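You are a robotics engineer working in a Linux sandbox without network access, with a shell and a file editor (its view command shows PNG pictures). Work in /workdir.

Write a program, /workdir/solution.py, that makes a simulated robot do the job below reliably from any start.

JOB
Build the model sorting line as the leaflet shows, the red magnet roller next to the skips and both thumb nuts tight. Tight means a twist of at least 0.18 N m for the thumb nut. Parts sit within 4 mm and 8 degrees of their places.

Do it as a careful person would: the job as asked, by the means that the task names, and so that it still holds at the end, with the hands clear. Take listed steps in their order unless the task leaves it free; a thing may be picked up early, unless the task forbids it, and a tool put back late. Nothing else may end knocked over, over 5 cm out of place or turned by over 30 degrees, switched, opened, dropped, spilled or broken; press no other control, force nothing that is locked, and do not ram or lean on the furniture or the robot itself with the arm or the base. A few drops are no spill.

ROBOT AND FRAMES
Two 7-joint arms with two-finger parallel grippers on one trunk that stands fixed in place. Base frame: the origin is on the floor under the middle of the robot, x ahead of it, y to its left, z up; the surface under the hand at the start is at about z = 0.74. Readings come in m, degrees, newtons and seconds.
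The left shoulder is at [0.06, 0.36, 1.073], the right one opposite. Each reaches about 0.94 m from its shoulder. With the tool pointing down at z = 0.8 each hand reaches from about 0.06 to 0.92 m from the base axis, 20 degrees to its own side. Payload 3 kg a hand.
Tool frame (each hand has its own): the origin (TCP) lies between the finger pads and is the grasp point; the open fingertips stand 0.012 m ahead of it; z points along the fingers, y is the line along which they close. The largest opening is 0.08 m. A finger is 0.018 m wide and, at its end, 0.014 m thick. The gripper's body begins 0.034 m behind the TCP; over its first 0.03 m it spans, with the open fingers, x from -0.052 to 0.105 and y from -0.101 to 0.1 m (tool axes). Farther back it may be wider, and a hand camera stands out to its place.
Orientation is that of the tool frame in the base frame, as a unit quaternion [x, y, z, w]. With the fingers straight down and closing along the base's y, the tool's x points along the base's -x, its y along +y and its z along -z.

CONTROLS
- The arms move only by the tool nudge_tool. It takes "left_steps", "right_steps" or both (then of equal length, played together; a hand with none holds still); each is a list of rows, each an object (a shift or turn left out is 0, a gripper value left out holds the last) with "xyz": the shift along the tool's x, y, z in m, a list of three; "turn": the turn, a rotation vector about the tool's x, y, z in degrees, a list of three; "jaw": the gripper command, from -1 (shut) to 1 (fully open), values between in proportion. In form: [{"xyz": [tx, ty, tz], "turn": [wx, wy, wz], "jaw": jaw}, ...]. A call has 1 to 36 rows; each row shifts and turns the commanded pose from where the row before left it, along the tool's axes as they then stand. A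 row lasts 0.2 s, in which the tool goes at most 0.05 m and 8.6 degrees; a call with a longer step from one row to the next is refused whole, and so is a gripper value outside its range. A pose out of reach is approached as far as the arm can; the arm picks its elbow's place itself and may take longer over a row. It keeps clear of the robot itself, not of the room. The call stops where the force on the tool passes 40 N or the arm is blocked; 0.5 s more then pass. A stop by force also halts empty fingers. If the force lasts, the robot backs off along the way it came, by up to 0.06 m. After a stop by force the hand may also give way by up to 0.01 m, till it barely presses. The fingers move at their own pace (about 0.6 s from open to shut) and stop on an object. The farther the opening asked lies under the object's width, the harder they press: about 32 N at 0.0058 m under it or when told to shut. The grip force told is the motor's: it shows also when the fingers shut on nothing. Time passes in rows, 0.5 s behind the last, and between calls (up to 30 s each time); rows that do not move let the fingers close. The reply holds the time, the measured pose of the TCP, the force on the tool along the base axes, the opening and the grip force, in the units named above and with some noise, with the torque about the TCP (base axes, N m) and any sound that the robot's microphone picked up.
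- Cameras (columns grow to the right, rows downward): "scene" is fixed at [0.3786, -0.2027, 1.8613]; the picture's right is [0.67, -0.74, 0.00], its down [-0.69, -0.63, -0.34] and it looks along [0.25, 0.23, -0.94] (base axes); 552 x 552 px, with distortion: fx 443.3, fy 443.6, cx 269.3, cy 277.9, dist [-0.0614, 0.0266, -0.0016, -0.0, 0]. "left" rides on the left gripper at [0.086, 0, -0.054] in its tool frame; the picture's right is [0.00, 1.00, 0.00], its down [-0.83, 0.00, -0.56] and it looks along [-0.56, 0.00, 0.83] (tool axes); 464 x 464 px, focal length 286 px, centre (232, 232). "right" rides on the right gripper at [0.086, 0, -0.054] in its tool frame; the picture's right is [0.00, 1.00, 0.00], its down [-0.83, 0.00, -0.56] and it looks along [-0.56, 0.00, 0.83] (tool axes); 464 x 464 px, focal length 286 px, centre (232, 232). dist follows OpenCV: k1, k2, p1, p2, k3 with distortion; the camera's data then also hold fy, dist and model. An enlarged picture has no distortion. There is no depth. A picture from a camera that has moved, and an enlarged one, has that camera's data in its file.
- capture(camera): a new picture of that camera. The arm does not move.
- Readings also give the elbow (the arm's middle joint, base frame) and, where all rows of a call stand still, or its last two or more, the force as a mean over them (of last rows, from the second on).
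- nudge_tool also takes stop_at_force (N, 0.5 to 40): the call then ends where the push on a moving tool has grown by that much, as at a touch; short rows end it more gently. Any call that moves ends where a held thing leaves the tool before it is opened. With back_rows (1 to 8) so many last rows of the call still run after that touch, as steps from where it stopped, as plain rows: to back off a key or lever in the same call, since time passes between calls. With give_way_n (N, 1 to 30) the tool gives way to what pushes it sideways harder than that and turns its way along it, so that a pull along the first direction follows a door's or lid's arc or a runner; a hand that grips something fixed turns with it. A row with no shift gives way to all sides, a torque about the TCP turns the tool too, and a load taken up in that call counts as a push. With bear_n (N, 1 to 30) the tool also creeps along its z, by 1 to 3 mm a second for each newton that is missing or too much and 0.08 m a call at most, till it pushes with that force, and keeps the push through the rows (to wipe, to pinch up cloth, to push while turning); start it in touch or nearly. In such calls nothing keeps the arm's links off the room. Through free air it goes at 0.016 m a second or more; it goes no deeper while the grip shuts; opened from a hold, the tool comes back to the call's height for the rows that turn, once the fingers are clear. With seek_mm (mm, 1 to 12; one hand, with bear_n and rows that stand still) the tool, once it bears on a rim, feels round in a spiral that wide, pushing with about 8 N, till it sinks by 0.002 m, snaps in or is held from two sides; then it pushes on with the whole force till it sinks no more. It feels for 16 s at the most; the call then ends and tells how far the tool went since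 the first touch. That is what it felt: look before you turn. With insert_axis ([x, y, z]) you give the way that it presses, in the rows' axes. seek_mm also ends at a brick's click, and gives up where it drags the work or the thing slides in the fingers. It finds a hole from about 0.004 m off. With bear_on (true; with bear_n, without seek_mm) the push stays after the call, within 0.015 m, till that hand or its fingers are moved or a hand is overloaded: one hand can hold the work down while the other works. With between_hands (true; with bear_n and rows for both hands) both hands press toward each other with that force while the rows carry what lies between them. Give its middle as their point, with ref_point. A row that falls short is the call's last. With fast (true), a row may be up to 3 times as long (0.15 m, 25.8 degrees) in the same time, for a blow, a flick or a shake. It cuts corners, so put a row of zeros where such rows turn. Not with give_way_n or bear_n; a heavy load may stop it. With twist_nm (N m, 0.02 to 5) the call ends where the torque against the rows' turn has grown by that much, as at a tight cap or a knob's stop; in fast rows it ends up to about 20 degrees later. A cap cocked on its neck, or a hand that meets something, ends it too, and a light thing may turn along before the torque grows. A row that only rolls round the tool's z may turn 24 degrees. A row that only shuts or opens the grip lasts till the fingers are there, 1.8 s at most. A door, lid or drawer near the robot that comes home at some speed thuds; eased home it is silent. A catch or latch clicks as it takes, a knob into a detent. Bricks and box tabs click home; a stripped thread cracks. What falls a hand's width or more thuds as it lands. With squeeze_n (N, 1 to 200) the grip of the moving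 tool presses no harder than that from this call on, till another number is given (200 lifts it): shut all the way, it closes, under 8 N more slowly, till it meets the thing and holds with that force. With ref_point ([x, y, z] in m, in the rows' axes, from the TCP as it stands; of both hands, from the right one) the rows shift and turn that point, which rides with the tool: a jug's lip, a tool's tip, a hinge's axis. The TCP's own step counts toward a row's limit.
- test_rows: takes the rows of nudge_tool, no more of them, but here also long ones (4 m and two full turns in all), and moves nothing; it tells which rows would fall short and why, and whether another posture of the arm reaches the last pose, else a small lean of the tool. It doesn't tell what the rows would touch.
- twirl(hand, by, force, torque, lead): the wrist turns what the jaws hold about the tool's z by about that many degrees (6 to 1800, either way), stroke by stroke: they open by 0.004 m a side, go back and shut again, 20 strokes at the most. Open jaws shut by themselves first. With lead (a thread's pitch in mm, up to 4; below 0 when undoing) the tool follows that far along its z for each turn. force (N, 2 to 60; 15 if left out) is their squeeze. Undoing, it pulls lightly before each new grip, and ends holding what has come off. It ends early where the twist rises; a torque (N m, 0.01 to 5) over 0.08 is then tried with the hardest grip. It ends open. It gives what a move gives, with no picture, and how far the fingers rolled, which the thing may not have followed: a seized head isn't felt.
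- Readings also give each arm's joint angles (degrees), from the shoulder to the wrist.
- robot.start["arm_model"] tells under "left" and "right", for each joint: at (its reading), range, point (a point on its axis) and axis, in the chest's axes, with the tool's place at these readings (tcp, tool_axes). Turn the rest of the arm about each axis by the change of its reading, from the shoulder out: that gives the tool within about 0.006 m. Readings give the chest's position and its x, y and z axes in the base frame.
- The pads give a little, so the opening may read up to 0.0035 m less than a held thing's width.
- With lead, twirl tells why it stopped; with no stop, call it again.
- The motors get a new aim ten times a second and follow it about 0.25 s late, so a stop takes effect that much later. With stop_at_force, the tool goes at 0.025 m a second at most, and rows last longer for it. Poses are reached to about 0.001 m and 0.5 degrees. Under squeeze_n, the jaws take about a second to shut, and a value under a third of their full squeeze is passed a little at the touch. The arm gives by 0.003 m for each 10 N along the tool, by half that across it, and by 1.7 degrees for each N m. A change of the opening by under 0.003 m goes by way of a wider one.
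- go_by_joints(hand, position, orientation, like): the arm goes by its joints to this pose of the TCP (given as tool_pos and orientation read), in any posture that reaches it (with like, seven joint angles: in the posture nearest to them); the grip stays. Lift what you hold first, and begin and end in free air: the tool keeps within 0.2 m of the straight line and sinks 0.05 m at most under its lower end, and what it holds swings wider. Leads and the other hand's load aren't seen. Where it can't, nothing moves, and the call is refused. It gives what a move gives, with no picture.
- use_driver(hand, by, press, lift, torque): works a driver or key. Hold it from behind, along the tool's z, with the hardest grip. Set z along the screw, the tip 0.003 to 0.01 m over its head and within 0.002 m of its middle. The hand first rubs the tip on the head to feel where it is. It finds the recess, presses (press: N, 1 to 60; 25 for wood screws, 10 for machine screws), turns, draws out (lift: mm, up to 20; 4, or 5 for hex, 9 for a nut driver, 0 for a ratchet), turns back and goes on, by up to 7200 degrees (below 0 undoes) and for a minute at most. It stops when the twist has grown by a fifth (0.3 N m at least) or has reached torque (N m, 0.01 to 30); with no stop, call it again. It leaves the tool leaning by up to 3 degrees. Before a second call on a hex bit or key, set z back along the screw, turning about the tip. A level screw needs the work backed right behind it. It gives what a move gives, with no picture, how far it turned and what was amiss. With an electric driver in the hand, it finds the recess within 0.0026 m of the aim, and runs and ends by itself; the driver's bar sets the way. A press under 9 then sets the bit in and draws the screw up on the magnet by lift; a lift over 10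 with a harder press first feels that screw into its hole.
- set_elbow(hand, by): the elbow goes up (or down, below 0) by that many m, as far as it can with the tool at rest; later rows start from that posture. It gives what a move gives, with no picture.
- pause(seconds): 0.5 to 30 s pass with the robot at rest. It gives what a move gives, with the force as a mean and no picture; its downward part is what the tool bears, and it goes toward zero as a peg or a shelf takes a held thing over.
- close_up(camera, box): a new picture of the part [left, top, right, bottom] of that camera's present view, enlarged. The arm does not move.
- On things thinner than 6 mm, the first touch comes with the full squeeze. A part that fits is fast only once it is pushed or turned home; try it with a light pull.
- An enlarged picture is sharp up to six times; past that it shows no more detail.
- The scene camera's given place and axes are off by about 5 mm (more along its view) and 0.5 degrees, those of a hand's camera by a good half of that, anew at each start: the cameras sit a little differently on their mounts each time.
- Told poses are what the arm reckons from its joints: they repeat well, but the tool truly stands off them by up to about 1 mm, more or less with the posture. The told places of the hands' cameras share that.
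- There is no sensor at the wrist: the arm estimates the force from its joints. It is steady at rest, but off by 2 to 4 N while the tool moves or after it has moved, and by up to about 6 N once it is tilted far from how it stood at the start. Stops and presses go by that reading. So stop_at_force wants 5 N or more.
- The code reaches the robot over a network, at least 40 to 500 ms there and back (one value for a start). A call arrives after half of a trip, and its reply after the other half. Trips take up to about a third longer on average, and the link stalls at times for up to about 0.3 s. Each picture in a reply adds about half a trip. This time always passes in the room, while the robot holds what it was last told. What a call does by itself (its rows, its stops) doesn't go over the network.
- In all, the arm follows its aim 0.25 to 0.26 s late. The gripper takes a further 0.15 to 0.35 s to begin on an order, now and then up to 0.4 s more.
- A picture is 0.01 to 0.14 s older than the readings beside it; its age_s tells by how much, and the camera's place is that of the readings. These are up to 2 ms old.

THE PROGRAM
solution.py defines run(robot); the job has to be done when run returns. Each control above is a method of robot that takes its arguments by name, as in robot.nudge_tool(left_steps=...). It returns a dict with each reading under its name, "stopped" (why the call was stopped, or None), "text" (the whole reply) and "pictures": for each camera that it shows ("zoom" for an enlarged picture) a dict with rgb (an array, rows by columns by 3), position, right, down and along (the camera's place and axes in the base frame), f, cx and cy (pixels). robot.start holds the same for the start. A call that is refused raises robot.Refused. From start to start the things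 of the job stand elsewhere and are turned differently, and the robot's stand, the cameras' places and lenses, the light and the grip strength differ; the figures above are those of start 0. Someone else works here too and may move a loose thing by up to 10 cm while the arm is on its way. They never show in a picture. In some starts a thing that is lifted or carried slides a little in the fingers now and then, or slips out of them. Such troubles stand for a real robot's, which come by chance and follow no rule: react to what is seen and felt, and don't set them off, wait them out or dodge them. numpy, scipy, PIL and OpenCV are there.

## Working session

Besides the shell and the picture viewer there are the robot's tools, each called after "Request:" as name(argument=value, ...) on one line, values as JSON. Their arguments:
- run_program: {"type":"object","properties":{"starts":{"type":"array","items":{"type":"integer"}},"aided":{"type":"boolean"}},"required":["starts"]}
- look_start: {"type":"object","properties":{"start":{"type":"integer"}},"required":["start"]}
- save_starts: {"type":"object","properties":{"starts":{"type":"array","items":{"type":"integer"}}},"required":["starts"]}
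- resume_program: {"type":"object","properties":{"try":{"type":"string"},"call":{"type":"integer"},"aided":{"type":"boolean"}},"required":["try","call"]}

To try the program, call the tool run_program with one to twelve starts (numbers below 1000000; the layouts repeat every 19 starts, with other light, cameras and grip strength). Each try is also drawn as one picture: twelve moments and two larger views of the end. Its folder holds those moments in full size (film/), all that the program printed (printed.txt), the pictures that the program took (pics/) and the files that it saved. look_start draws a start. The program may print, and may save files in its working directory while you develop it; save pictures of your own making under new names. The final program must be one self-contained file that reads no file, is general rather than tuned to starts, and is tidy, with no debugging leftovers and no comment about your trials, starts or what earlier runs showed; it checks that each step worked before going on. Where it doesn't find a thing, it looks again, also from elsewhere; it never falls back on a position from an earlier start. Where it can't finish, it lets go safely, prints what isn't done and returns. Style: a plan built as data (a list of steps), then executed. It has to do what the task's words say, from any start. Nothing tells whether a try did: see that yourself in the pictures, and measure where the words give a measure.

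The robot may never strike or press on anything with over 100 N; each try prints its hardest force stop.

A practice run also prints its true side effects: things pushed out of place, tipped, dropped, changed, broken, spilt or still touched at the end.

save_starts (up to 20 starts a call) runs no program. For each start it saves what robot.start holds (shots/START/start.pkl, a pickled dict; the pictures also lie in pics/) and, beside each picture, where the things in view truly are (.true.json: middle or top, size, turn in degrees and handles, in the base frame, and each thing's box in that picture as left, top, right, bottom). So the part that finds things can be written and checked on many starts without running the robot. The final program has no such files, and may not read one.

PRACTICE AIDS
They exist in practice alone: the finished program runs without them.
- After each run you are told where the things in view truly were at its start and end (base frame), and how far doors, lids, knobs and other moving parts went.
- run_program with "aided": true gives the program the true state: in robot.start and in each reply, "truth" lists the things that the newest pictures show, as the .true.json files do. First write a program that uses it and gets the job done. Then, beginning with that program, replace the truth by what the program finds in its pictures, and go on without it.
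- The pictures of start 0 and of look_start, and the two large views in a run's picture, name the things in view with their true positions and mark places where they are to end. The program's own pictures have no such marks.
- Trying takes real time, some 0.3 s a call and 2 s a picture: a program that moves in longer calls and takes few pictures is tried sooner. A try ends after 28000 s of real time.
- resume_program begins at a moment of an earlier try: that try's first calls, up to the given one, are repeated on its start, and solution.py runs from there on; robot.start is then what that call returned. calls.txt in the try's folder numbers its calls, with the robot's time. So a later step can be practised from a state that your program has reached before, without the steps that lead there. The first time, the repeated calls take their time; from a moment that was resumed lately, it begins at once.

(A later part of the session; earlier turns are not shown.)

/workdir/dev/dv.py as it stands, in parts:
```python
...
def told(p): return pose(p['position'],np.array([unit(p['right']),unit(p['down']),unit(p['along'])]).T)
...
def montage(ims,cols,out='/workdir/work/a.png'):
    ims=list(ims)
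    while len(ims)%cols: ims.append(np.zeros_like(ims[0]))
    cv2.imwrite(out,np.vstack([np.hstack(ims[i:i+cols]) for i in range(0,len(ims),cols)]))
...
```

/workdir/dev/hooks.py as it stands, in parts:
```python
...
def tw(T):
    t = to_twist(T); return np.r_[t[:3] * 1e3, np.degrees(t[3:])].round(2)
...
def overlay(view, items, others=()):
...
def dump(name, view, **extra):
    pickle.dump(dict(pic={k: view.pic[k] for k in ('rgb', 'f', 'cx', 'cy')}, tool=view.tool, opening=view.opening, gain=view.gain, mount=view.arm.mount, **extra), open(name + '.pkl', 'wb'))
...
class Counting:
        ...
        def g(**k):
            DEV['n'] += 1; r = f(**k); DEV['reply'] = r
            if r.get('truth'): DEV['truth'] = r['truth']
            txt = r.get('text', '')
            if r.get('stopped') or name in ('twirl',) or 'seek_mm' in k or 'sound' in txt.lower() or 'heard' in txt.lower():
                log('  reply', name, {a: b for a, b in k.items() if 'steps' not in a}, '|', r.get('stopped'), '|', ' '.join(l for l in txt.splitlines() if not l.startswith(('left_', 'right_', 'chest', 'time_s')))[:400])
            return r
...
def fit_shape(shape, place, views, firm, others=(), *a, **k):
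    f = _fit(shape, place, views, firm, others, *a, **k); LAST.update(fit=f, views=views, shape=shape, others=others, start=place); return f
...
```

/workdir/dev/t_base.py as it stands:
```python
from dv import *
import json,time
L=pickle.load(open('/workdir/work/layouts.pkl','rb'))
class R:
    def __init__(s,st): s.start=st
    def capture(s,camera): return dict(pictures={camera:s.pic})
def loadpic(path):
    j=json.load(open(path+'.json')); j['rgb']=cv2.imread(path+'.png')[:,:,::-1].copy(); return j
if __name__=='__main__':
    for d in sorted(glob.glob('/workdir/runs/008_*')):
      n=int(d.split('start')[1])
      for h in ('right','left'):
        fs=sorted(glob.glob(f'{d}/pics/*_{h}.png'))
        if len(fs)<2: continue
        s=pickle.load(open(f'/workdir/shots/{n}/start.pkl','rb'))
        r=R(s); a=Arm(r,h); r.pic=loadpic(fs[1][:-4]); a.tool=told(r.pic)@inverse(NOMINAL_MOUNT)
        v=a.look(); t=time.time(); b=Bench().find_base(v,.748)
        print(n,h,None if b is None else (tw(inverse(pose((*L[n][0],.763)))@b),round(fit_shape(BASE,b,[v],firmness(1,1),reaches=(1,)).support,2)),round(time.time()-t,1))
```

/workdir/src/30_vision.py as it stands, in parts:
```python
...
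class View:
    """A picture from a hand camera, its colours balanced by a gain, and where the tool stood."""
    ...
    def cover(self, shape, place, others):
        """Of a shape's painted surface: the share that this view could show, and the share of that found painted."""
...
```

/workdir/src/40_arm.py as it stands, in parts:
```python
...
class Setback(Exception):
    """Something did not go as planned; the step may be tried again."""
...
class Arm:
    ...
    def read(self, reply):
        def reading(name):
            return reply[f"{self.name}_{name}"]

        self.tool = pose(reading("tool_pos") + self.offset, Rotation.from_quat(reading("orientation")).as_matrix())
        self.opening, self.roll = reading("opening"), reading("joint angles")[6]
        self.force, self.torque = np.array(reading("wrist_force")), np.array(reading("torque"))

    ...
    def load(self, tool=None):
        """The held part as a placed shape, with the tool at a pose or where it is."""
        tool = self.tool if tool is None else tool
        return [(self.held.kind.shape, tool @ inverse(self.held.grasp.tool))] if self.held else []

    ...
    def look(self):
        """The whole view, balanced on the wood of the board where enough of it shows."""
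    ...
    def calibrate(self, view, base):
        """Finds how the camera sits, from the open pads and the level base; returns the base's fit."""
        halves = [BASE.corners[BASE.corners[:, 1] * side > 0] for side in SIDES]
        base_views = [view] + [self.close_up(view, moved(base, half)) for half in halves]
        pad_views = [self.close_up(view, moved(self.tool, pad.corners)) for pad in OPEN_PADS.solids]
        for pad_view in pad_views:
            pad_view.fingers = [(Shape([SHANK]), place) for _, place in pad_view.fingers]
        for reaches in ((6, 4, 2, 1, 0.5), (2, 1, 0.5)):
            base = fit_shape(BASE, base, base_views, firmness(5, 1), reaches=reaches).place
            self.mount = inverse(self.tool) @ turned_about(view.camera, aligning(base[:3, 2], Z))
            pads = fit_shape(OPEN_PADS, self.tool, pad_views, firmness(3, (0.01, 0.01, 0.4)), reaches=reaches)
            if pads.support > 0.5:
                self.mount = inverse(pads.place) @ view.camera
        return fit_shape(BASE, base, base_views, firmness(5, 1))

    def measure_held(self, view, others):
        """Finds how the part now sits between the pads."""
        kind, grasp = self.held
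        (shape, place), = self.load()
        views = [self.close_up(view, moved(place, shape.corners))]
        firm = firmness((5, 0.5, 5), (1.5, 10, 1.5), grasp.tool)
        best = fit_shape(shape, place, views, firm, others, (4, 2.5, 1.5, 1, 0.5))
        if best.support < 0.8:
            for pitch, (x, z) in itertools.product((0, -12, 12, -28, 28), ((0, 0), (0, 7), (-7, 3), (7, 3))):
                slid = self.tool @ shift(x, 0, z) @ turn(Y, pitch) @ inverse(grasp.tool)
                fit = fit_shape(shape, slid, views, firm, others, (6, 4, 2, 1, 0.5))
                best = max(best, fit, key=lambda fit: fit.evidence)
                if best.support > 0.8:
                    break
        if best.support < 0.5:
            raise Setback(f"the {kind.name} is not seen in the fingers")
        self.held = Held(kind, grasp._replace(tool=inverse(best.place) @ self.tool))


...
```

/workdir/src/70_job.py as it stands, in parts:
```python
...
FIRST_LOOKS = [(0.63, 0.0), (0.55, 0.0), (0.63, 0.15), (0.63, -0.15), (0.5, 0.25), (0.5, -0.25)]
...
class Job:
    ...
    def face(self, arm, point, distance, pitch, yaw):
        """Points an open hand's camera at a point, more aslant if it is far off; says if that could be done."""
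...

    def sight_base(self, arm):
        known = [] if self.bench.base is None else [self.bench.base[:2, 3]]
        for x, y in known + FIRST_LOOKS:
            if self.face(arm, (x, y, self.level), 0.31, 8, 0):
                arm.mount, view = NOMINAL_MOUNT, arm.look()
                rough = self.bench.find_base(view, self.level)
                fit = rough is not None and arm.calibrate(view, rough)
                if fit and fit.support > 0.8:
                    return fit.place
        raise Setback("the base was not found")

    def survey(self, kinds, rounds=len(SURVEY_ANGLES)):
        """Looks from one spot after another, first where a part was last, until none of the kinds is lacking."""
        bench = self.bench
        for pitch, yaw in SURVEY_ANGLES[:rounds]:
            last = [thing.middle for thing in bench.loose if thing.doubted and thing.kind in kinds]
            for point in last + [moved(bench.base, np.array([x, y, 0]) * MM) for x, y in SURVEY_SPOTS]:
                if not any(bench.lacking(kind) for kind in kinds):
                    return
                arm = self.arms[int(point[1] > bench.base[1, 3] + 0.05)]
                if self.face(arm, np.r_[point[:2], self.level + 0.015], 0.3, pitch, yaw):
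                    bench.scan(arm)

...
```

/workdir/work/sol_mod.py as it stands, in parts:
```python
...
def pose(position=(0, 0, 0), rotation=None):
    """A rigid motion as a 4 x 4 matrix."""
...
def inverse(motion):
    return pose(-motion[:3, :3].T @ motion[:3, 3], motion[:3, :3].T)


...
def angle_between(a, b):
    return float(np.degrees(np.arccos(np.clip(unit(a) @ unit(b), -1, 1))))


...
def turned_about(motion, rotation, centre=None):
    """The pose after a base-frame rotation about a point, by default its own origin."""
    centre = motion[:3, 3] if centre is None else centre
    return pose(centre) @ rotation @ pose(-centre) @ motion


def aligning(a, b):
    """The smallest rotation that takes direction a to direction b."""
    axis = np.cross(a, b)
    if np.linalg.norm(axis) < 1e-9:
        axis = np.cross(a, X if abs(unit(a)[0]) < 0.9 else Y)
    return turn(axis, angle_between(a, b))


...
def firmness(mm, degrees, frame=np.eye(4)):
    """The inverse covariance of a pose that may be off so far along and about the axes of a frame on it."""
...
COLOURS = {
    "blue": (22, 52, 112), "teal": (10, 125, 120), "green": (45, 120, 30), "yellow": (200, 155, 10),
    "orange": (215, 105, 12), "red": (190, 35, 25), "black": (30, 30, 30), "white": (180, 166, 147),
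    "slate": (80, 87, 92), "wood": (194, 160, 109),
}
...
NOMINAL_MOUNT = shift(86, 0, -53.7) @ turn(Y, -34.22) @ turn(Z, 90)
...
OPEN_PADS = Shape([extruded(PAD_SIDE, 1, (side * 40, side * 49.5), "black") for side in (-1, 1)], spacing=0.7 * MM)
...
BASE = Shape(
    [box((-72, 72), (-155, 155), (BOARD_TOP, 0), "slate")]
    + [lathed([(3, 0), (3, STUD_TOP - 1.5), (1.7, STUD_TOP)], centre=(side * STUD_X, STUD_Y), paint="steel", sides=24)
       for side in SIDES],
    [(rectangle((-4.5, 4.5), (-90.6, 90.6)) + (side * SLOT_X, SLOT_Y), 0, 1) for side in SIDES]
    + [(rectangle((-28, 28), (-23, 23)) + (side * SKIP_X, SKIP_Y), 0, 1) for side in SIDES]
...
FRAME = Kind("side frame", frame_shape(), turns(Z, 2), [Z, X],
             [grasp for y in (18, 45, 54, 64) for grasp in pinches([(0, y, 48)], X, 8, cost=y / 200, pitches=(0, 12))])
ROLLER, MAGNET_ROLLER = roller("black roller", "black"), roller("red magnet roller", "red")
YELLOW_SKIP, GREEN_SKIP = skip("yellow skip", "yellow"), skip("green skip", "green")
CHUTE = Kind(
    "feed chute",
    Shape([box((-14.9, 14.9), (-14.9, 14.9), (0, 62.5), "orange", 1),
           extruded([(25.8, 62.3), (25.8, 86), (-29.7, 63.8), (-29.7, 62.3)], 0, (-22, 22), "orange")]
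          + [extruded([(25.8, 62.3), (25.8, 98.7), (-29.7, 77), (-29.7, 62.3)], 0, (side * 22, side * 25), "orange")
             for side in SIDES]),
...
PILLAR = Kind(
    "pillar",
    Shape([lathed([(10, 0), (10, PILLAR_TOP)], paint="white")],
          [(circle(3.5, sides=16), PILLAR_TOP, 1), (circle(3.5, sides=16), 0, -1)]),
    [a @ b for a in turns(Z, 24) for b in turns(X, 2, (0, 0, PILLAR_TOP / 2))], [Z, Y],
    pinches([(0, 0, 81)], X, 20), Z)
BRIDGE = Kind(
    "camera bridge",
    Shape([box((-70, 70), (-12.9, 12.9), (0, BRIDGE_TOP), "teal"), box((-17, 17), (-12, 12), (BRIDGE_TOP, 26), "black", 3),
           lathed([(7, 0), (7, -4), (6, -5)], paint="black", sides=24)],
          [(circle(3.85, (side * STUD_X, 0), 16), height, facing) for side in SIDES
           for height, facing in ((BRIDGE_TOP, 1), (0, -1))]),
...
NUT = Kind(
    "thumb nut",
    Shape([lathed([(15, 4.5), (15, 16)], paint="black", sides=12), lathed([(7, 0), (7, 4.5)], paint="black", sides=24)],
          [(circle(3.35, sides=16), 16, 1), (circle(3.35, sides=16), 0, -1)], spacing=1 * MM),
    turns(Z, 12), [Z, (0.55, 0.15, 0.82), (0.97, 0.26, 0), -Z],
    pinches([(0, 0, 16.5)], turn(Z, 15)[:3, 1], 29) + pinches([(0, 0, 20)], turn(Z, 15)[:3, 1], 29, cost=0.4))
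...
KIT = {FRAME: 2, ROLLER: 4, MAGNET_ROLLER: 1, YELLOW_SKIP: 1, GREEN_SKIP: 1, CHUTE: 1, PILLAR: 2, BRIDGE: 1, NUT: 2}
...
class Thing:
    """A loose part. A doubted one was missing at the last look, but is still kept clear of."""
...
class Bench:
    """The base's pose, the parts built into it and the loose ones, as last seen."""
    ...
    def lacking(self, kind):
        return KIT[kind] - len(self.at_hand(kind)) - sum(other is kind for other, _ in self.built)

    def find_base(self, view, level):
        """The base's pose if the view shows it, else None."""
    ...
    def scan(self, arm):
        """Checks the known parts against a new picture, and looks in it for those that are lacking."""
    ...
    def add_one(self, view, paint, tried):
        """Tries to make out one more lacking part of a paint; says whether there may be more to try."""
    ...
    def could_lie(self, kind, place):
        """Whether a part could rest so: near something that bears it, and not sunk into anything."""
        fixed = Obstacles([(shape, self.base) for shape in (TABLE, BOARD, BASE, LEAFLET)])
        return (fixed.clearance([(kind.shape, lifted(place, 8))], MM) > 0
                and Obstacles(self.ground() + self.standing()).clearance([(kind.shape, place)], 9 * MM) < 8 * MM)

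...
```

```bash
cd /workdir/dev && cat > t_cal2.py <<'E'
from t_base import *
class RR:
    def __init__(s,st,files): s.start=st; s.files=files; s.k=0
    def capture(s,camera): s.k=1; return dict(pictures={camera:loadpic(s.files[0])})
    def close_up(s,camera,box): s.k+=1; return dict(pictures={'zoom':loadpic(s.files[s.k-1])})
def cases():
    for d in sorted(glob.glob('/workdir/runs/00[89]_*')):
        n=int(d.split('start')[1]); fs=[f[:-4] for f in sorted(glob.glob(f'{d}/pics/*.png'))][3:]
        for i,f in enumerate(fs):
            h=f.split('_')[-1]
            if h!='zoom' and len(fs)>=i+5 and all(g.endswith('zoom') for g in fs[i+1:i+5]) and not (i+5<len(fs) and fs[i+5].endswith('zoom')):
                yield n,h,fs[i:i+5]
_v=View.__init__
def vi(s,p,a,g): _v(s,p,a,g); s.rgb=p['rgb']
View.__init__=vi
if __name__=='__main__':
  want=sys.argv[1:]; ims=[]
  for n,h,fs in cases():
    tag=f'{n}{h[0]}{fs[0].split("/")[-1][:3]}'
    if want and tag not in want: continue
    s=pickle.load(open(f'/workdir/shots/{n%19}/start.pkl','rb')); r=RR(s,fs); a=Arm(r,h); a.tool=told(loadpic(fs[0]))@inverse(NOMINAL_MOUNT)
    v=a.look(); b=Bench().find_base(v,.748)
    if b is None: print(tag,'none'); continue
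    calls=[]; f0=S.fit_shape
    def ff(shape,place,views,*x,**k):
        f=f0(shape,place,views,*x,**k); calls.append((shape,views,f))
        if want: print('   ',shape is BASE,tw(inverse(pose((*L[n%19][0],.763)) if shape is BASE else a.tool)@f.place),round(f.support,2))
        return f
    S.fit_shape=ff; f=a.calibrate(v,b); S.fit_shape=f0
    print(tag,'mount',tw(inverse(NOMINAL_MOUNT)@a.mount),'base',tw(inverse(pose((*L[n%19][0],.763)))@f.place),round(f.support,2),[round(c[2].support,2) for c in calls])
    if want:
        ims+=[overlay(w,[(BASE,f.place)]) for w in calls[-1][1][1:]]+[overlay(w,[(OPEN_PADS,a.tool)]) for w in [c for c in calls if c[0] is OPEN_PADS][-1][1]]
  if ims: montage(ims,4)
E
python3 t_cal2.py; python3 t_cal2.py 22l013 29l013
```

```text
0r004 mount [ 1.01 -0.78 -4.45 -0.09  0.04  0.11] base [ 0.93  1.23  0.33  0.01 -0.   -0.08] 0.96 [np.float64(0.96), np.float64(0.83), np.float64(0.96), np.float64(0.91), np.float64(0.96)]
0l013 mount [-2.02 -0.99  0.97  0.01  0.17  0.33] base [-1.13 -1.59  1.    0.   -0.    0.16] 0.94 [np.float64(0.94), np.float64(0.82), np.float64(0.94), np.float64(0.9), np.float64(0.94)]
1r004 mount [ 0.49  2.27 -4.07  0.05  0.16  0.05] base [ 1.18 -0.14  0.38  0.01 -0.   -0.02] 0.94 [np.float64(0.94), np.float64(0.72), np.float64(0.94), np.float64(0.88), np.float64(0.94)]
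1l013 mount [-2.86 -2.06  1.15  0.06  0.28 -0.07] base [-0.74  1.2   0.9   0.19 -0.02  0.29] 0.93 [np.float64(0.93), np.float64(0.82), np.float64(0.42), np.float64(0.9), np.float64(0.93)]
11r004 mount [-2.91  0.81 -3.71 -0.21  0.15  0.02] base [ 1.14 -1.76  0.    0.08 -0.03  0.28] 0.94 [np.float64(0.92), np.float64(0.75), np.float64(0.92), np.float64(0.84), np.float64(0.94)]
11l015 mount [-1.02 -0.6  -1.08 -0.2   0.37 -0.39] base [-1.36  1.65  0.18  0.    0.    0.18] 0.93 [np.float64(0.93), np.float64(0.89), np.float64(0.93), np.float64(0.89), np.float64(0.93)]
12r004 mount [ 0.28  1.61 -2.92 -0.11  0.01  0.13] base [ 1.43  1.91  1.    0.01 -0.   -0.06] 0.94 [np.float64(0.94), np.float64(0.75), np.float64(0.94), np.float64(0.91), np.float64(0.94)]
12l013 mount [ 2.25  1.29  3.16  0.14 -0.07  0.18] base [-1.36  0.66  0.54  0.    0.   -0.06] 0.91 [np.float64(0.91), np.float64(0.79), np.float64(0.91), np.float64(0.88), np.float64(0.91)]
13r004 mount [-1.2  -1.52 -2.35 -0.18 -0.06  0.09] base [-1.76  1.14  0.39  0.   -0.01 -0.16] 0.98 [np.float64(0.98), np.float64(0.8), np.float64(0.98), np.float64(0.88), np.float64(0.98)]
13l014 mount [-0.39 -0.4   0.68  0.09  0.31  0.17] base [ 0.91  0.23  1.16 -0.    0.   -0.04] 0.95 [np.float64(0.95), np.float64(0.9), np.float64(0.95), np.float64(0.9), np.float64(0.95)]
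17r005 mount [-2.95  2.52 -2.55 -0.13 -0.19  0.38] base [ 1.74  4.84  1.02 -0.1  -0.03 -0.1 ] 0.66 [np.float64(0.95), np.float64(0.79), np.float64(0.65), np.float64(0.9), np.float64(0.66)]
17l015 mount [ 1.27  2.44 -7.82  0.07  0.23  0.07] base [-1.88  0.04  0.2  -0.16 -0.02  0.24] 0.96 [np.float64(0.96), np.float64(0.67), np.float64(0.86), np.float64(0.84), np.float64(0.96)]
2r004 mount [ 1.05 -2.57 -1.51  0.25  0.   -0.02] base [ 4.69 -0.75  0.15 -0.06  0.21 -0.05] 0.45 [np.float64(0.94), np.float64(0.82), np.float64(0.45), np.float64(0.9), np.float64(0.45)]
2l013 mount [-0.74  0.28 -1.01  0.14 -0.33  0.07] base [-0.68  2.3   0.78  0.01  0.    0.09] 0.92 [np.float64(0.92), np.float64(0.89), np.float64(0.92), np.float64(0.9), np.float64(0.92)]
21r004 mount [-2.27 -1.85 -3.47 -0.1   0.01  0.21] base [ 1.44  0.97  0.65  0.03 -0.03 -0.16] 0.92 [np.float64(0.92), np.float64(0.83), np.float64(0.9), np.float64(0.91), np.float64(0.92)]
21l013 mount [ 1.36 -0.39 -0.27  0.83 -0.13  0.09] base [ 0.2  -0.15 -0.37 -0.75  3.85 -0.42] 0.62 [np.float64(0.92), np.float64(0.88), np.float64(0.51), np.float64(0.89), np.float64(0.62)]
22r004 mount [ 3.14  2.25 -1.5  -0.09 -0.11 -0.08] base [-0.84 -1.35  0.28 -0.   -0.   -0.2 ] 0.95 [np.float64(0.94), np.float64(0.77), np.float64(0.95), np.float64(0.86), np.float64(0.95)]
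22l013 mount [ 0.67 -6.15 -5.63 -1.72 -0.91 -0.01] base [ 5.64  0.89  2.34 -0.38 -1.73 -0.48] 0.9 [np.float64(0.9), np.float64(0.74), np.float64(0.51), np.float64(0.79), np.float64(0.9)]
29r004 mount [ 1.51 -0.48 -2.02  0.12 -0.09  0.04] base [ 1.04 -0.31  0.71  0.   -0.   -0.03] 0.95 [np.float64(0.95), np.float64(0.82), np.float64(0.95), np.float64(0.91), np.float64(0.95)]
29l013 mount [ 1.54 -1.96  5.95 -1.68  0.65 -0.32] base [ 1.24 -0.89  7.5  -0.68  0.25 -0.23] 0.65 [np.float64(0.92), np.float64(0.81), np.float64(0.62), np.float64(0.88), np.float64(0.65)]
29l020 mount [ 0.34 -2.58  5.98 -2.22  1.37 -0.16] base [ 1.5  -1.32  8.24  0.93 -1.74  0.51] 0.25 [np.float64(0.95), np.float64(0.81), np.float64(0.6), np.float64(0.61), np.float64(0.25)]
29l027 mount [ 0.29 -1.82  5.71 -1.61  1.26 -0.43] base [-4.69 -1.56  2.54 -0.96  3.99 -1.65] 0.14 [np.float64(0.96), np.float64(0.81), np.float64(0.63), np.float64(0.73), np.float64(0.14)]
29l034 none
29l041 mount [ 2.69  3.3   3.49  1.64  0.16 -0.16] base [ 0.19 -1.2   2.56  0.08  0.33  0.07] 0.27 [np.float64(0.82), np.float64(0.8), np.float64(0.26), np.float64(0.9), np.float64(0.27)]
30r006 mount [-1.35  0.48  3.41  0.1   0.18 -0.15] base [ 1.65 -0.14  0.2  -0.01 -0.   -0.02] 0.94 [np.float64(0.94), np.float64(0.76), np.float64(0.94), np.float64(0.83), np.float64(0.94)]
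30l017 mount [-0.09  1.32  1.59 -0.1   0.3   0.14] base [-1.42  0.49  1.17 -0.    0.    0.13] 0.93 [np.float64(0.93), np.float64(0.89), np.float64(0.93), np.float64(0.9), np.float64(0.93)]
36r004 mount [ 1.73 -4.54  3.62 -1.42  0.24 -0.09] base [ 0.34 -0.68  6.85 -0.14 -0.05  0.13] 0.7 [np.float64(0.94), np.float64(0.76), np.float64(0.32), np.float64(0.84), np.float64(0.7)]
36r011 mount [ 2.81 -4.02  3.03 -1.34  0.07  0.67] base [ 2.1  -0.04  4.47  0.16 -1.39 -0.52] 0.93 [np.float64(0.92), np.float64(0.7), np.float64(0.66), np.float64(0.61), np.float64(0.93)]
36r018 mount [ 4.23 -4.13  3.46 -1.22 -0.81  0.39] base [-0.43 -2.41  4.88 -0.59 -1.09 -0.53] 0.87 [np.float64(0.8), np.float64(0.65), np.float64(0.53), np.float64(0.7), np.float64(0.87)]
36l029 mount [ 0.13 -0.64  2.06 -0.09  0.19 -0.36] base [ 0.83  0.86  0.53 -0.    0.    0.15] 0.94 [np.float64(0.94), np.float64(0.81), np.float64(0.94), np.float64(0.9), np.float64(0.94)]
    True [ 5.71  5.03 -4.37  0.45 -0.02 -0.09] 0.9
    False [-6.5   0.51  4.13 -0.    0.   -0.04] 0.74
    True [ 4.9   3.94 -3.89  0.32  1.74 -0.01] 0.51
    False [-1.75 -0.54 -2.94  0.   -0.   -0.35] 0.79
    True [ 5.64  0.89  2.34 -0.38 -1.73 -0.48] 0.9
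22l013 mount [ 0.67 -6.15 -5.63 -1.72 -0.91 -0.01] base [ 5.64  0.89  2.34 -0.38 -1.73 -0.48] 0.9 [np.float64(0.9), np.float64(0.74), np.float64(0.51), np.float64(0.79), np.float64(0.9)]
    True [-4.35 -3.9   4.12 -0.15  0.11 -0.13] 0.92
    False [ 3.01 -2.84 -3.58 -0.   -0.    0.33] 0.81
    True [-3.36 -3.29  4.79 -0.21  1.57  0.04] 0.62
    False [-1.26  0.45 -2.44 -0.   -0.    0.25] 0.88
    True [ 1.24 -0.89  7.5  -0.68  0.25 -0.23] 0.65
29l013 mount [ 1.54 -1.96  5.95 -1.68  0.65 -0.32] base [ 1.24 -0.89  7.5  -0.68  0.25 -0.23] 0.65 [np.float64(0.92), np.float64(0.81), np.float64(0.62), np.float64(0.88), np.float64(0.65)]
```

```bash
cd /workdir && python3 - <<'E'
p='src/40_arm.py'; s=open(p).read()
a=s.index('        for reaches in ((6, 4, 2, 1, 0.5), (2, 1, 0.5)):'); b=s.index('    def measure_held')
s=s[:a]+'''        fit = fit_shape(BASE, base, base_views, firmness(10, 3), reaches=(6, 4, 2, 1, 0.5, 0.5))
        seen = inverse(view.camera) @ fit.place
        for reaches in ((8, 6, 4, 2, 1), (3, 2, 1, 0.5), (1, 0.5)):
            self.mount = inverse(self.tool) @ turned_about(view.camera, aligning((view.camera @ seen)[:3, 2], Z))
            pads = fit_shape(OPEN_PADS, self.tool, pad_views, firmness(4, (0.01, 0.01, 0.4)), reaches=reaches)
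            self.mount = inverse(pads.place) @ view.camera
        return fit._replace(place=view.camera @ seen, support=min(fit.support, pads.support + 0.2))

'''+s[b:]
open(p,'w').write(s)
E
cd dev; sed -i 's/\[round(c\[2\].support,2) for c in calls\]/np.array([c[2].support for c in calls]).round(2)/; s/calls\[-1\]\[1\]\[1:\]/calls[0][1][1:]/' t_cal2.py; python3 t_cal2.py
```

```text
0r004 mount [ 1.05 -0.77 -4.45 -0.08  0.02  0.11] base [ 0.89  1.21  0.29 -0.02  0.   -0.07] 0.96 [0.96 0.84 0.91 0.91]
0l013 mount [-1.96 -0.99  0.97  0.01  0.15  0.34] base [-1.12 -1.44  1.01 -0.02  0.    0.15] 0.94 [0.94 0.82 0.9  0.9 ]
1r004 mount [ 0.48  2.28 -4.07  0.06  0.16  0.05] base [ 1.11 -0.15  0.36 -0.    0.   -0.01] 0.94 [0.94 0.73 0.89 0.87]
1l013 mount [-2.25 -2.04  1.09  0.08  0.01  0.01] base [-0.84  0.54  0.9  -0.01  0.    0.1 ] 0.93 [0.93 0.8  0.9  0.9 ]
11r004 mount [-2.69  0.85 -3.74 -0.18  0.06  0.05] base [ 0.93 -2.24 -0.03  0.02  0.    0.2 ] 0.92 [0.92 0.75 0.84 0.84]
11l015 mount [-1.04 -0.6  -1.08 -0.19  0.37 -0.39] base [-1.36  1.59  0.17  0.    0.    0.2 ] 0.93 [0.93 0.89 0.89 0.89]
12r004 mount [ 0.26  1.62 -2.92 -0.11  0.01  0.12] base [ 1.35  1.84  0.99  0.   -0.   -0.05] 0.94 [0.94 0.76 0.91 0.91]
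12l013 mount [ 2.27  1.29  3.16  0.14 -0.08  0.18] base [-1.37  0.74  0.53 -0.01 -0.   -0.07] 0.91 [0.91 0.8  0.88 0.88]
13r004 mount [-1.18 -1.49 -2.35 -0.16 -0.06  0.08] base [-1.78  1.2   0.4  -0.01  0.   -0.16] 0.98 [0.98 0.8  0.88 0.88]
13l014 mount [-0.46 -0.4   0.69  0.09  0.34  0.17] base [ 0.91  0.06  1.16  0.03 -0.   -0.03] 0.95 [0.95 0.9  0.9  0.9 ]
17r005 mount [-3.03  2.64 -2.6  -0.06 -0.16  0.37] base [ 1.49 -0.95  0.85  0.01  0.   -0.05] 0.95 [0.95 0.79 0.89 0.89]
17l015 mount [ 0.81  2.43 -7.82  0.08  0.44  0.02] base [-1.95  0.79  0.16  0.01 -0.    0.35] 0.96 [0.96 0.71 0.84 0.83]
2r004 mount [ 1.06 -3.06 -1.29 -0.03 -0.   -0.02] base [ 0.43 -0.96  0.53  0.01 -0.   -0.06] 0.94 [0.94 0.82 0.91 0.91]
2l013 mount [-0.71  0.28 -1.01  0.14 -0.35  0.07] base [-0.7   2.28  0.78 -0.01 -0.    0.1 ] 0.92 [0.92 0.9  0.9  0.9 ]
21r004 mount [-2.25 -1.83 -3.48 -0.09  0.01  0.23] base [ 1.34  0.73  0.6   0.04 -0.   -0.21] 0.92 [0.92 0.83 0.91 0.91]
21l013 mount [ 0.27 -1.6   0.26  0.11  0.36 -0.08] base [-1.36  0.61  1.3  -0.01 -0.    0.22] 0.92 [0.92 0.88 0.88 0.89]
22r004 mount [ 3.15  2.25 -1.5  -0.09 -0.11 -0.07] base [-0.81 -1.26  0.29  0.    0.   -0.22] 0.94 [0.94 0.77 0.86 0.86]
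22l013 mount [-0.46 -3.05 -7.1   0.02 -0.42 -0.17] base [-0.27  2.4   0.59 -0.    0.   -0.12] 0.9 [0.9  0.74 0.89 0.89]
29r004 mount [ 1.58 -0.49 -2.01  0.12 -0.12  0.05] base [ 1.09 -0.09  0.67 -0.02 -0.   -0.06] 0.95 [0.95 0.83 0.91 0.91]
29l013 mount [ 2.49  0.47  4.69 -0.11  0.25 -0.21] base [-1.31 -0.01  0.38 -0.02  0.    0.17] 0.92 [0.92 0.82 0.89 0.89]
29l020 mount [ 2.47  0.49  4.67 -0.1   0.26 -0.21] base [-1.43 -0.22  0.36 -0.02  0.    0.14] 0.95 [0.95 0.81 0.9  0.89]
29l027 mount [ 2.58  0.4   4.72 -0.15  0.2  -0.2 ] base [-1.35 -0.08  0.24 -0.01 -0.    0.16] 0.96 [0.96 0.75 0.89 0.89]
29l034 none
29l041 mount [ 2.56  4.11  3.13  2.14  0.22 -0.18] base [-7.32  2.17 -7.23 -0.01 -0.    0.11] 0.82 [0.82 0.8  0.9  0.9 ]
30r006 mount [-1.41  0.45  3.41  0.09  0.2  -0.16] base [ 1.44 -0.33  0.15  0.01 -0.01  0.  ] 0.94 [0.94 0.76 0.83 0.83]
30l017 mount [-0.14  1.32  1.59 -0.1   0.32  0.14] base [-1.43  0.35  1.16  0.02 -0.    0.14] 0.93 [0.93 0.89 0.9  0.9 ]
36r004 mount [ 1.88 -2.08  2.44  0.09  0.18 -0.02] base [-2.03  0.51  0.13 -0.01  0.    0.17] 0.94 [0.94 0.75 0.85 0.85]
36r011 mount [ 1.66 -2.15  2.49  0.05  0.26 -0.03] base [-1.8   0.86 -0.    0.03  0.    0.17] 0.92 [0.92 0.7  0.79 0.8 ]
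36r018 mount [ 5.4  -0.91  2.29  0.8  -1.43  0.39] base [-5.95 -8.05  0.08 -0.02  0.    0.05] 0.79 [0.79 0.66 0.73 0.74]
36l029 mount [ 0.11 -0.64  2.06 -0.1   0.2  -0.36] base [ 0.82  0.81  0.53  0.   -0.    0.15] 0.94 [0.94 0.8  0.9  0.9 ]
```

```bash
cd /workdir && python3 - <<'E'
p='src/70_job.py'; s=open(p).read()
a=s.index('    def sight_base'); b=s.index('    def survey')
s=s[:a]+'''    def sight_base(self, arm):
        for spot in ([] if self.bench.base is None else [self.bench.base[:2, 3]]) + FIRST_LOOKS:
            for _ in range(2):
                if not self.face(arm, (*spot, self.level), 0.31, 8, 0):
                    break
                arm.mount, view = NOMINAL_MOUNT, arm.look()
                rough = self.bench.find_base(view, self.level)
                if rough is None:
                    break
                if np.linalg.norm(rough[:2, 3] - spot) < 0.075:
                    fit = arm.calibrate(view, rough)
                    if fit.support > 0.83:
                        return fit.place
                spot = rough[:2, 3]
        raise Setback("the base was not found")

'''+s[b:]
open(p,'w').write(s)
E
cd dev && cat > mkdata.py <<'E'
from t_cal2 import *
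import re
out={}
for d in sorted(glob.glob('/workdir/runs/00[89]_*')):
    n=int(d.split('start')[1])
    if not os.path.exists(d+'/data.pkl'): continue
    D=pickle.load(open(d+'/data.pkl','rb')); txt=open(d+'/printed.txt').read()
    B={h:np.array(list(map(float,re.findall(h+r' mount .*base \[([^\]]*)\]',txt)[-1].split())))[:3]*1e-3 for h in ('right','left')}
    M={}
    for m,h,fs in cases():
        if m!=n or h in M: continue
        s=pickle.load(open(f'/workdir/shots/{n%19}/start.pkl','rb')); r=RR(s,fs); a=Arm(r,h); a.tool=told(loadpic(fs[0]))@inverse(NOMINAL_MOUNT)
        v=a.look(); a.calibrate(v,Bench().find_base(v,.748)); M[h]=a.mount
    for st in D['stations']:
        st['mount']=M[st['hand']]
        if st['hand']=='left': st['tool']=pose(B['left']-B['right'])@st['tool']
    D['base']=pose((*L[n%19][0],.7634)); out[n]=D
pickle.dump(out,open('/workdir/work/survey.pkl','wb')); print(list(out))
E
python3 mkdata.py
cat > t_det.py <<'E'
from dv import *
import time
L=pickle.load(open('/workdir/work/layouts.pkl','rb')); DATA=pickle.load(open('/workdir/work/survey.pkl','rb'))
NAME={'side frame':FRAME,'roller':ROLLER,'magnet roller':MAGNET_ROLLER,'yellow skip':YELLOW_SKIP,'green skip':GREEN_SKIP,'feed chute':CHUTE,'pillar':PILLAR,'camera bridge':BRIDGE,'thumb nut':NUT}
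class R:
    def __init__(s,st): s.start=st; s.zooms=0
    def set(s,st):
        s.st=st; s.big=np.zeros((464*3,464*3,3),np.float32); g=np.asarray(st['pic']['rgb'],np.float32)
        for (l,t,r,b),p in st['tiles']:
            im=cv2.resize(np.asarray(p['rgb'],np.float32),((r-l)*3,(b-t)*3),interpolation=cv2.INTER_CUBIC)
            s.big[t*3:b*3,l*3:r*3]=im*g[t:b,l:r].mean()/im.mean()
    def capture(s,camera): return dict(pictures={camera:s.st['pic']})
    def close_up(s,camera,box):
        l,t,r,b=box; s.zooms+=1; k=464/(r-l); p=s.st['pic']
        im=cv2.resize(s.big[t*3:b*3,l*3:r*3],(464,464),interpolation=cv2.INTER_CUBIC if k>3 else cv2.INTER_AREA)
        return dict(pictures=dict(zoom=dict(rgb=np.clip(im,0,255).astype(np.uint8),f=p['f']*k,cx=(p['cx']-l)*k,cy=(p['cy']-t)*k)))
_v=View.__init__
def vi(s,p,a,g): _v(s,p,a,g); s.rgb=np.asarray(p['rgb'])
View.__init__=vi
def stations(n):
    s=pickle.load(open(f'/workdir/shots/{n%19}/start.pkl','rb')); r=R(s); arms={h:Arm(r,h) for h in ('right','left')}
    for st in DATA[n]['stations']:
        a=arms[st['hand']]; a.tool,a.mount,a.opening,a.gain=st['tool'],st['mount'],st['opening'],st['gain']; r.set(st); yield a
def desc(n,th):
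    d,tt=min(((np.linalg.norm(th.middle-x['centre']),x) for x in L[n%19][1] if NAME.get(x['name']) is th.kind),key=lambda x:x[0],default=(9,None))
    return f"{th.kind.name[:3]}{th.kind.name.split()[-1][:3]} {d*1e3:.0f}/{angle_between(th.place[:3,2],Z):.0f}"
def one(n):
    B=Bench(); B.base=DATA[n]['base']; out=[]; ims=[]
    for k,a in enumerate(stations(n)):
        before={id(t):t.doubted for t in B.loose}; keep=list(B.loose); t=time.process_time(); z=a.robot.zooms; v=B.scan(a)
        new=[('+' if id(t) not in before else '?')+desc(n,t) for t in B.loose if before.get(id(t))!=t.doubted]
        new=[x for x in new if not (x[0]=='+' and x[4:7] in ('rol','fra') and int(x.split()[1].split('/')[0])<4)]
        out.append(f'  {k} {time.process_time()-t:.0f}s z{a.robot.zooms-z} '+' '.join(new))
        ims.append(overlay(v,[(th.kind.shape,th.place) for th in B.loose]))
    return f'{n}'+''.join(out)+'  LACK '+' '.join(k.name for k in KIT if B.lacking(k)),ims
if __name__=='__main__':
    from multiprocessing import Pool
    ns=list(map(int,sys.argv[1:])) or list(DATA); allims=[]
    for txt,ims in Pool(2).imap(one,ns): print(txt,flush=True); allims+=ims[1:4]
    montage(allims,3)
E
export OMP_NUM_THREADS=1 OPENBLAS_NUM_THREADS=1; time python3 t_det.py
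```

```text
[0, 1, 11, 12, 13, 17, 2, 21, 22, 30, 36]
0  0 8s z8 +blarol 4/4  1 5s z5 +thunut 1/10 +yelski 1/0 +pilpil 5/1 +pilpil 1/0  2 4s z2 +cambri 3/5  3 4s z2 +thunut 2/59 +feechu 1/0  4 2s z0   LACK green skip
1  0 7s z7   1 5s z7 +thunut 4/178 +yelski 1/0 +feechu 1/0 +pilpil 5/1 +pilpil 3/0 +cambri 2/2  2 2s z0   3 3s z0   4 2s z0   LACK black roller green skip thumb nut
11  0 7s z7   1 6s z7 +thunut 2/36 +yelski 1/1 +feechu 5/1 +pilpil 0/0 +pilpil 3/1  2 4s z4   3 3s z0   4 5s z5 +thunut 5/117 +greski 5/89  LACK black roller red magnet roller camera bridge
12  0 8s z6   1 7s z6 +yelski 1/1 +feechu 1/0 +cambri 1/89  2 2s z2 +pilpil 2/0  3 3s z1 +greski 2/1  4 3s z5 +thunut 5/126  LACK black roller red magnet roller pillar thumb nut
13  0 7s z8   1 5s z8 +thunut 0/11 +thunut 1/11 +yelski 1/1 +greski 2/89 +pilpil 2/0 +pilpil 2/0 +cambri 2/5  2 2s z1 +feechu 2/3  3 3s z2 ?greski 2/89 +pilpil 7/2  4 3s z4   LACK red magnet roller green skip
17  0 7s z7   1 6s z5 +thunut 89/174 +thunut 5/178 +yelski 2/1 +pilpil 4/1 +pilpil 1/0  2 5s z2 ?thunut 5/178 +cambri 3/1  3 5s z2 +feechu 1/0  4 4s z4 +thunut 1/119  LACK black roller red magnet roller green skip
2  0 6s z7   1 7s z7 +thunut 6/175 +yelski 1/0 +pilpil 5/1 +pilpil 1/0  2 5s z3 +feechu 1/0  3 4s z1 ?pilpil 5/1  4 6s z6 +pilpil 9/2  LACK black roller red magnet roller green skip camera bridge thumb nut
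21  0 7s z7   1 7s z7 +thunut 1/1 +thunut 4/17 +yelski 0/0 +pilpil 3/1  2 3s z3 +feechu 1/0  3 2s z1   4 4s z7 +greski 7/90 +pilpil 3/1  LACK red magnet roller camera bridge
22  0 6s z7   1 5s z7 +thunut 3/134 +thunut 2/136 +yelski 1/0 +pilpil 1/0 +pilpil 2/0  2 2s z2 +greski 1/0 +feechu 1/0  3 1s z0   4 6s z4 ?thunut 3/134 ?thunut 2/136 ?feechu 1/0  LACK black roller red magnet roller feed chute camera bridge thumb nut
30  0 6s z5   1 5s z7 +thunut 3/35 +yelski 1/1 +feechu 6/1 +pilpil 1/0 +pilpil 1/0  2 3s z1   3 4s z0   4 4s z3 +thunut 2/115  LACK black roller red magnet roller green skip camera bridge
36  0 6s z7   1 7s z8 +yelski 2/1 +feechu 4/3 +pilpil 7/1 +pilpil 3/1  2 4s z1 +cambri 3/1  3 4s z1   4 3s z2 +thunut 92/1  LACK black roller green skip thumb nut
real	2m31.393s
user	4m17.509s
sys	0m1.722s
```

```bash
cd /workdir/dev && cat > t_show.py <<'E'
from t_det import *
ims=[]
for spec in sys.argv[2:]:
    n,k=map(int,spec.split(':'))
    for i,a in enumerate(stations(n)):
        if i==k:
            v=a.look(); im=np.clip(v.smooth,0,255).astype(np.uint8)[::-1,::-1,::-1].copy(); ims.append(im)
            if sys.argv[1]=='m':
                im=im//3
                for p in ('blue','teal','green','yellow','orange','red','black','white'):
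                    im[v.mask(p)[::-1,::-1]]=(255,0,255) if p=='black' else COLOURS[p][::-1]
                ims.append(im)
montage(ims,4 if sys.argv[1]=='m' else 3)
E
python3 t_show.py m 22:0 22:1 2:1 30:2
```

```text
(no output)
```

View /workdir/work/a.png

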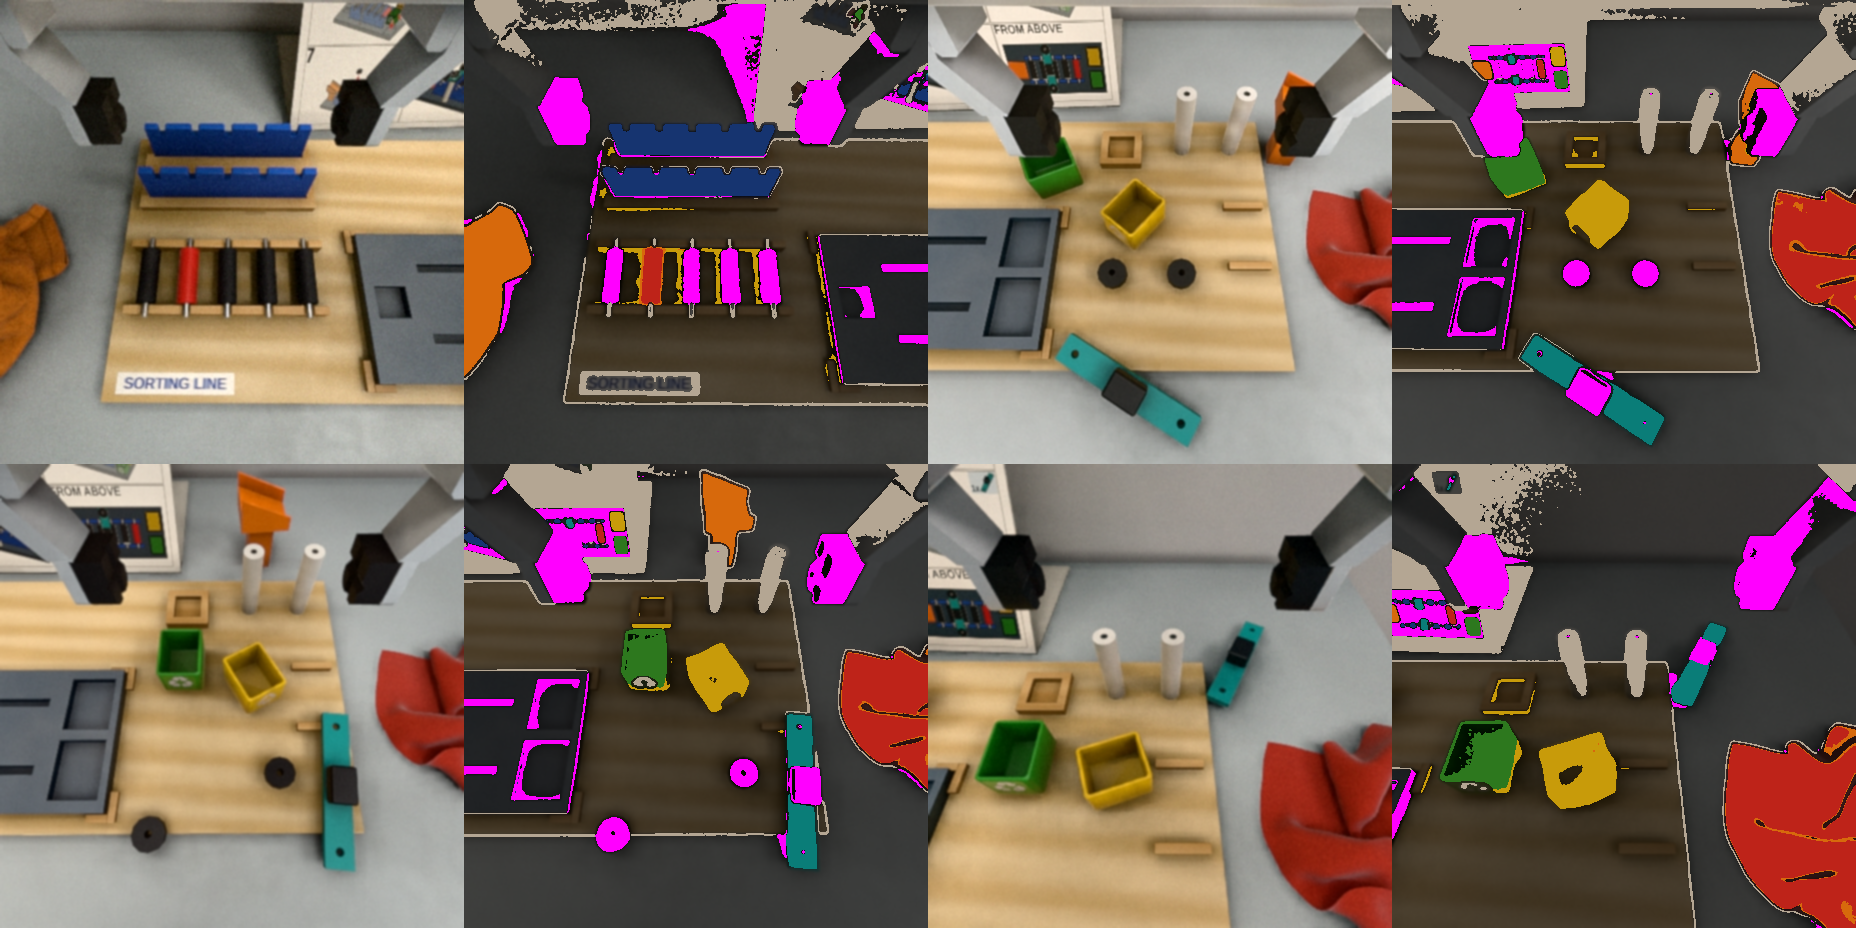

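```bash
cd /workdir/dev && cat > t_dbg.py <<'E'
from t_det import *
ims=[]
for spec in sys.argv[1:]:
    n,k,paint=spec.split(':'); n=int(n); k=int(k)
    B=Bench(); B.base=DATA[n]['base']
    for i,a in enumerate(stations(n)):
        if i!=k: continue
        v=a.look(); f0=S.fit_shape; print('==',spec)
        def ff(shape,place,views,firm,others,*x,**kw):
            f=f0(shape,place,views,firm,others,*x,**kw); kind=[q for q in KIT if q.shape is shape][0]
            print('  ','wide ' if views[0] is v else 'close',desc(n,Thing(kind,place)),'->',desc(n,Thing(kind,f.place)),'sup %.2f ev %.0f'%(f.support,f.evidence*1e3),'cover %.2f %.2f'%v.cover(shape,f.place,others),'lie',B.could_lie(kind,f.place))
            if views[0] is not v and (not ims or ims[-1][0] is not views[0]): ims.append((views[0],overlay(views[0],[(shape,f.place)])))
            return f
        S.fit_shape=ff; tried=[]
        while B.add_one(v,paint,tried): print(' -')
        S.fit_shape=f0
if ims: montage([i[1] for i in ims][:8],4)
E
export OMP_NUM_THREADS=1 OPENBLAS_NUM_THREADS=1; python3 t_dbg.py 22:0:red 22:1:teal 2:1:green 22:1:black 30:2:teal 30:2:green
```

```text
== 22:0:red
   wide  redrol 4/0 -> redrol 17/3 sup 0.96 ev 116 cover 0.93 0.88 lie False
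 -
== 22:1:teal
   wide  cambri 7/0 -> cambri 2/8 sup 0.93 ev 398 cover 1.00 0.48 lie True
   wide  cambri 12/180 -> cambri 15/175 sup 0.76 ev 218 cover 1.00 0.45 lie False
   wide  cambri 11/90 -> cambri 14/133 sup 0.56 ev 48 cover 1.00 0.62 lie False
   wide  cambri 18/90 -> cambri 13/77 sup 0.32 ev -154 cover 1.00 0.68 lie False
 -
   wide  cambri 7/0 -> cambri 2/8 sup 0.94 ev 401 cover 1.00 0.48 lie True
   wide  cambri 8/180 -> cambri 11/168 sup 0.84 ev 251 cover 1.00 0.46 lie False
   wide  cambri 10/90 -> cambri 14/133 sup 0.56 ev 51 cover 1.00 0.62 lie False
   wide  cambri 6/90 -> cambri 19/94 sup 0.43 ev -58 cover 1.00 0.73 lie False
 -
== 2:1:green
   wide  greski 3/90 -> greski 6/91 sup 0.80 ev 127 cover 1.00 0.65 lie True
   wide  greski 2/90 -> greski 5/89 sup 0.83 ev 139 cover 1.00 0.70 lie True
   wide  greski 8/90 -> greski 12/81 sup 0.46 ev -30 cover 1.00 0.64 lie True
   wide  greski 8/90 -> greski 2/99 sup 0.57 ev 30 cover 1.00 0.69 lie False
   wide  greski 1/0 -> greski 6/2 sup 0.70 ev 149 cover 1.00 0.64 lie True
   close greski 6/2 -> greski 3/1 sup 0.71 ev 156 cover 1.00 0.58 lie True
   close greski 5/89 -> greski 6/91 sup 0.51 ev 6 cover 1.00 0.76 lie True
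   close greski 6/91 -> greski 4/89 sup 0.53 ev 12 cover 1.00 0.71 lie True
   close greski 12/81 -> greski 11/76 sup 0.23 ev -189 cover 1.00 0.65 lie True
 -
 -
== 22:1:black
   wide  blarol 454/0 -> blarol 454/2 sup 0.27 ev -95 cover 1.00 0.48 lie True
   wide  thunut 109/35 -> thunut 111/55 sup 0.61 ev 24 cover 1.00 0.72 lie False
   wide  thunut 108/35 -> thunut 108/31 sup 0.50 ev -1 cover 1.00 0.62 lie False
   wide  thunut 111/35 -> thunut 112/41 sup 0.43 ev -17 cover 1.00 0.75 lie False
   wide  thunut 111/180 -> thunut 109/175 sup 0.41 ev -20 cover 1.00 0.72 lie True
   wide  thunut 111/0 -> thunut 110/6 sup 0.37 ev -30 cover 1.00 0.83 lie True
   close thunut 109/175 -> thunut 112/178 sup 0.13 ev -86 cover 1.00 0.80 lie True
 -
   wide  blarol 341/0 -> blarol 340/3 sup 0.53 ev 3 cover 0.17 0.33 lie False
   wide  blarol 322/0 -> blarol 323/1 sup 0.49 ev 15 cover 0.62 0.54 lie False
   wide  thunut 101/90 -> thunut 97/91 sup 0.43 ev -6 cover 0.56 0.41 lie False
 -
   wide  thunut 4/35 -> thunut 5/12 sup 0.99 ev 116 cover 1.00 0.52 lie True
   wide  thunut 8/90 -> thunut 3/122 sup 0.83 ev 76 cover 1.00 0.73 lie True
   wide  thunut 5/35 -> thunut 4/12 sup 1.00 ev 118 cover 1.00 0.52 lie True
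   wide  thunut 1/180 -> thunut 4/175 sup 1.00 ev 117 cover 1.00 0.54 lie True
   wide  thunut 7/90 -> thunut 5/121 sup 0.82 ev 74 cover 1.00 0.63 lie True
   close thunut 3/122 -> thunut 3/134 sup 0.74 ev 58 cover 1.00 0.67 lie True
   close thunut 5/121 -> thunut 3/134 sup 0.67 ev 40 cover 1.00 0.62 lie True
 -
   wide  thunut 4/35 -> thunut 6/15 sup 0.96 ev 108 cover 1.00 0.59 lie True
   wide  thunut 1/180 -> thunut 4/175 sup 1.00 ev 117 cover 1.00 0.56 lie True
   wide  thunut 5/35 -> thunut 5/21 sup 0.90 ev 95 cover 1.00 0.52 lie True
   wide  thunut 4/35 -> thunut 4/23 sup 0.90 ev 96 cover 1.00 0.55 lie True
   wide  thunut 8/90 -> thunut 3/124 sup 0.83 ev 74 cover 1.00 0.74 lie True
   close thunut 3/124 -> thunut 2/136 sup 0.71 ev 50 cover 1.00 0.67 lie True
 -
   wide  blarol 264/0 -> blarol 264/0 sup 0.00 ev -5 cover 0.58 0.40 lie False
 -
 -
 -
 -
== 30:2:teal
   wide  cambri 8/0 -> cambri 6/3 sup 0.92 ev 318 cover 1.00 0.52 lie True
   wide  cambri 19/180 -> cambri 14/177 sup 0.67 ev 111 cover 1.00 0.57 lie False
 -
   wide  cambri 14/0 -> cambri 5/3 sup 0.92 ev 316 cover 1.00 0.51 lie True
   wide  cambri 25/180 -> cambri 16/178 sup 0.71 ev 137 cover 1.00 0.48 lie False
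   wide  cambri 11/90 -> cambri 33/95 sup 0.36 ev -105 cover 1.00 0.63 lie False
 -
== 30:2:green
   wide  greski 3/90 -> greski 10/92 sup 0.66 ev 106 cover 1.00 0.50 lie True
   wide  greski 3/90 -> greski 1/91 sup 0.68 ev 77 cover 1.00 0.54 lie True
   wide  greski 1/180 -> greski 2/177 sup 0.72 ev 93 cover 1.00 0.53 lie True
   wide  greski 1/0 -> greski 4/1 sup 0.66 ev 123 cover 1.00 0.52 lie True
   wide  greski 3/90 -> greski 10/93 sup 0.40 ev -51 cover 1.00 0.51 lie False
 -
 -
```

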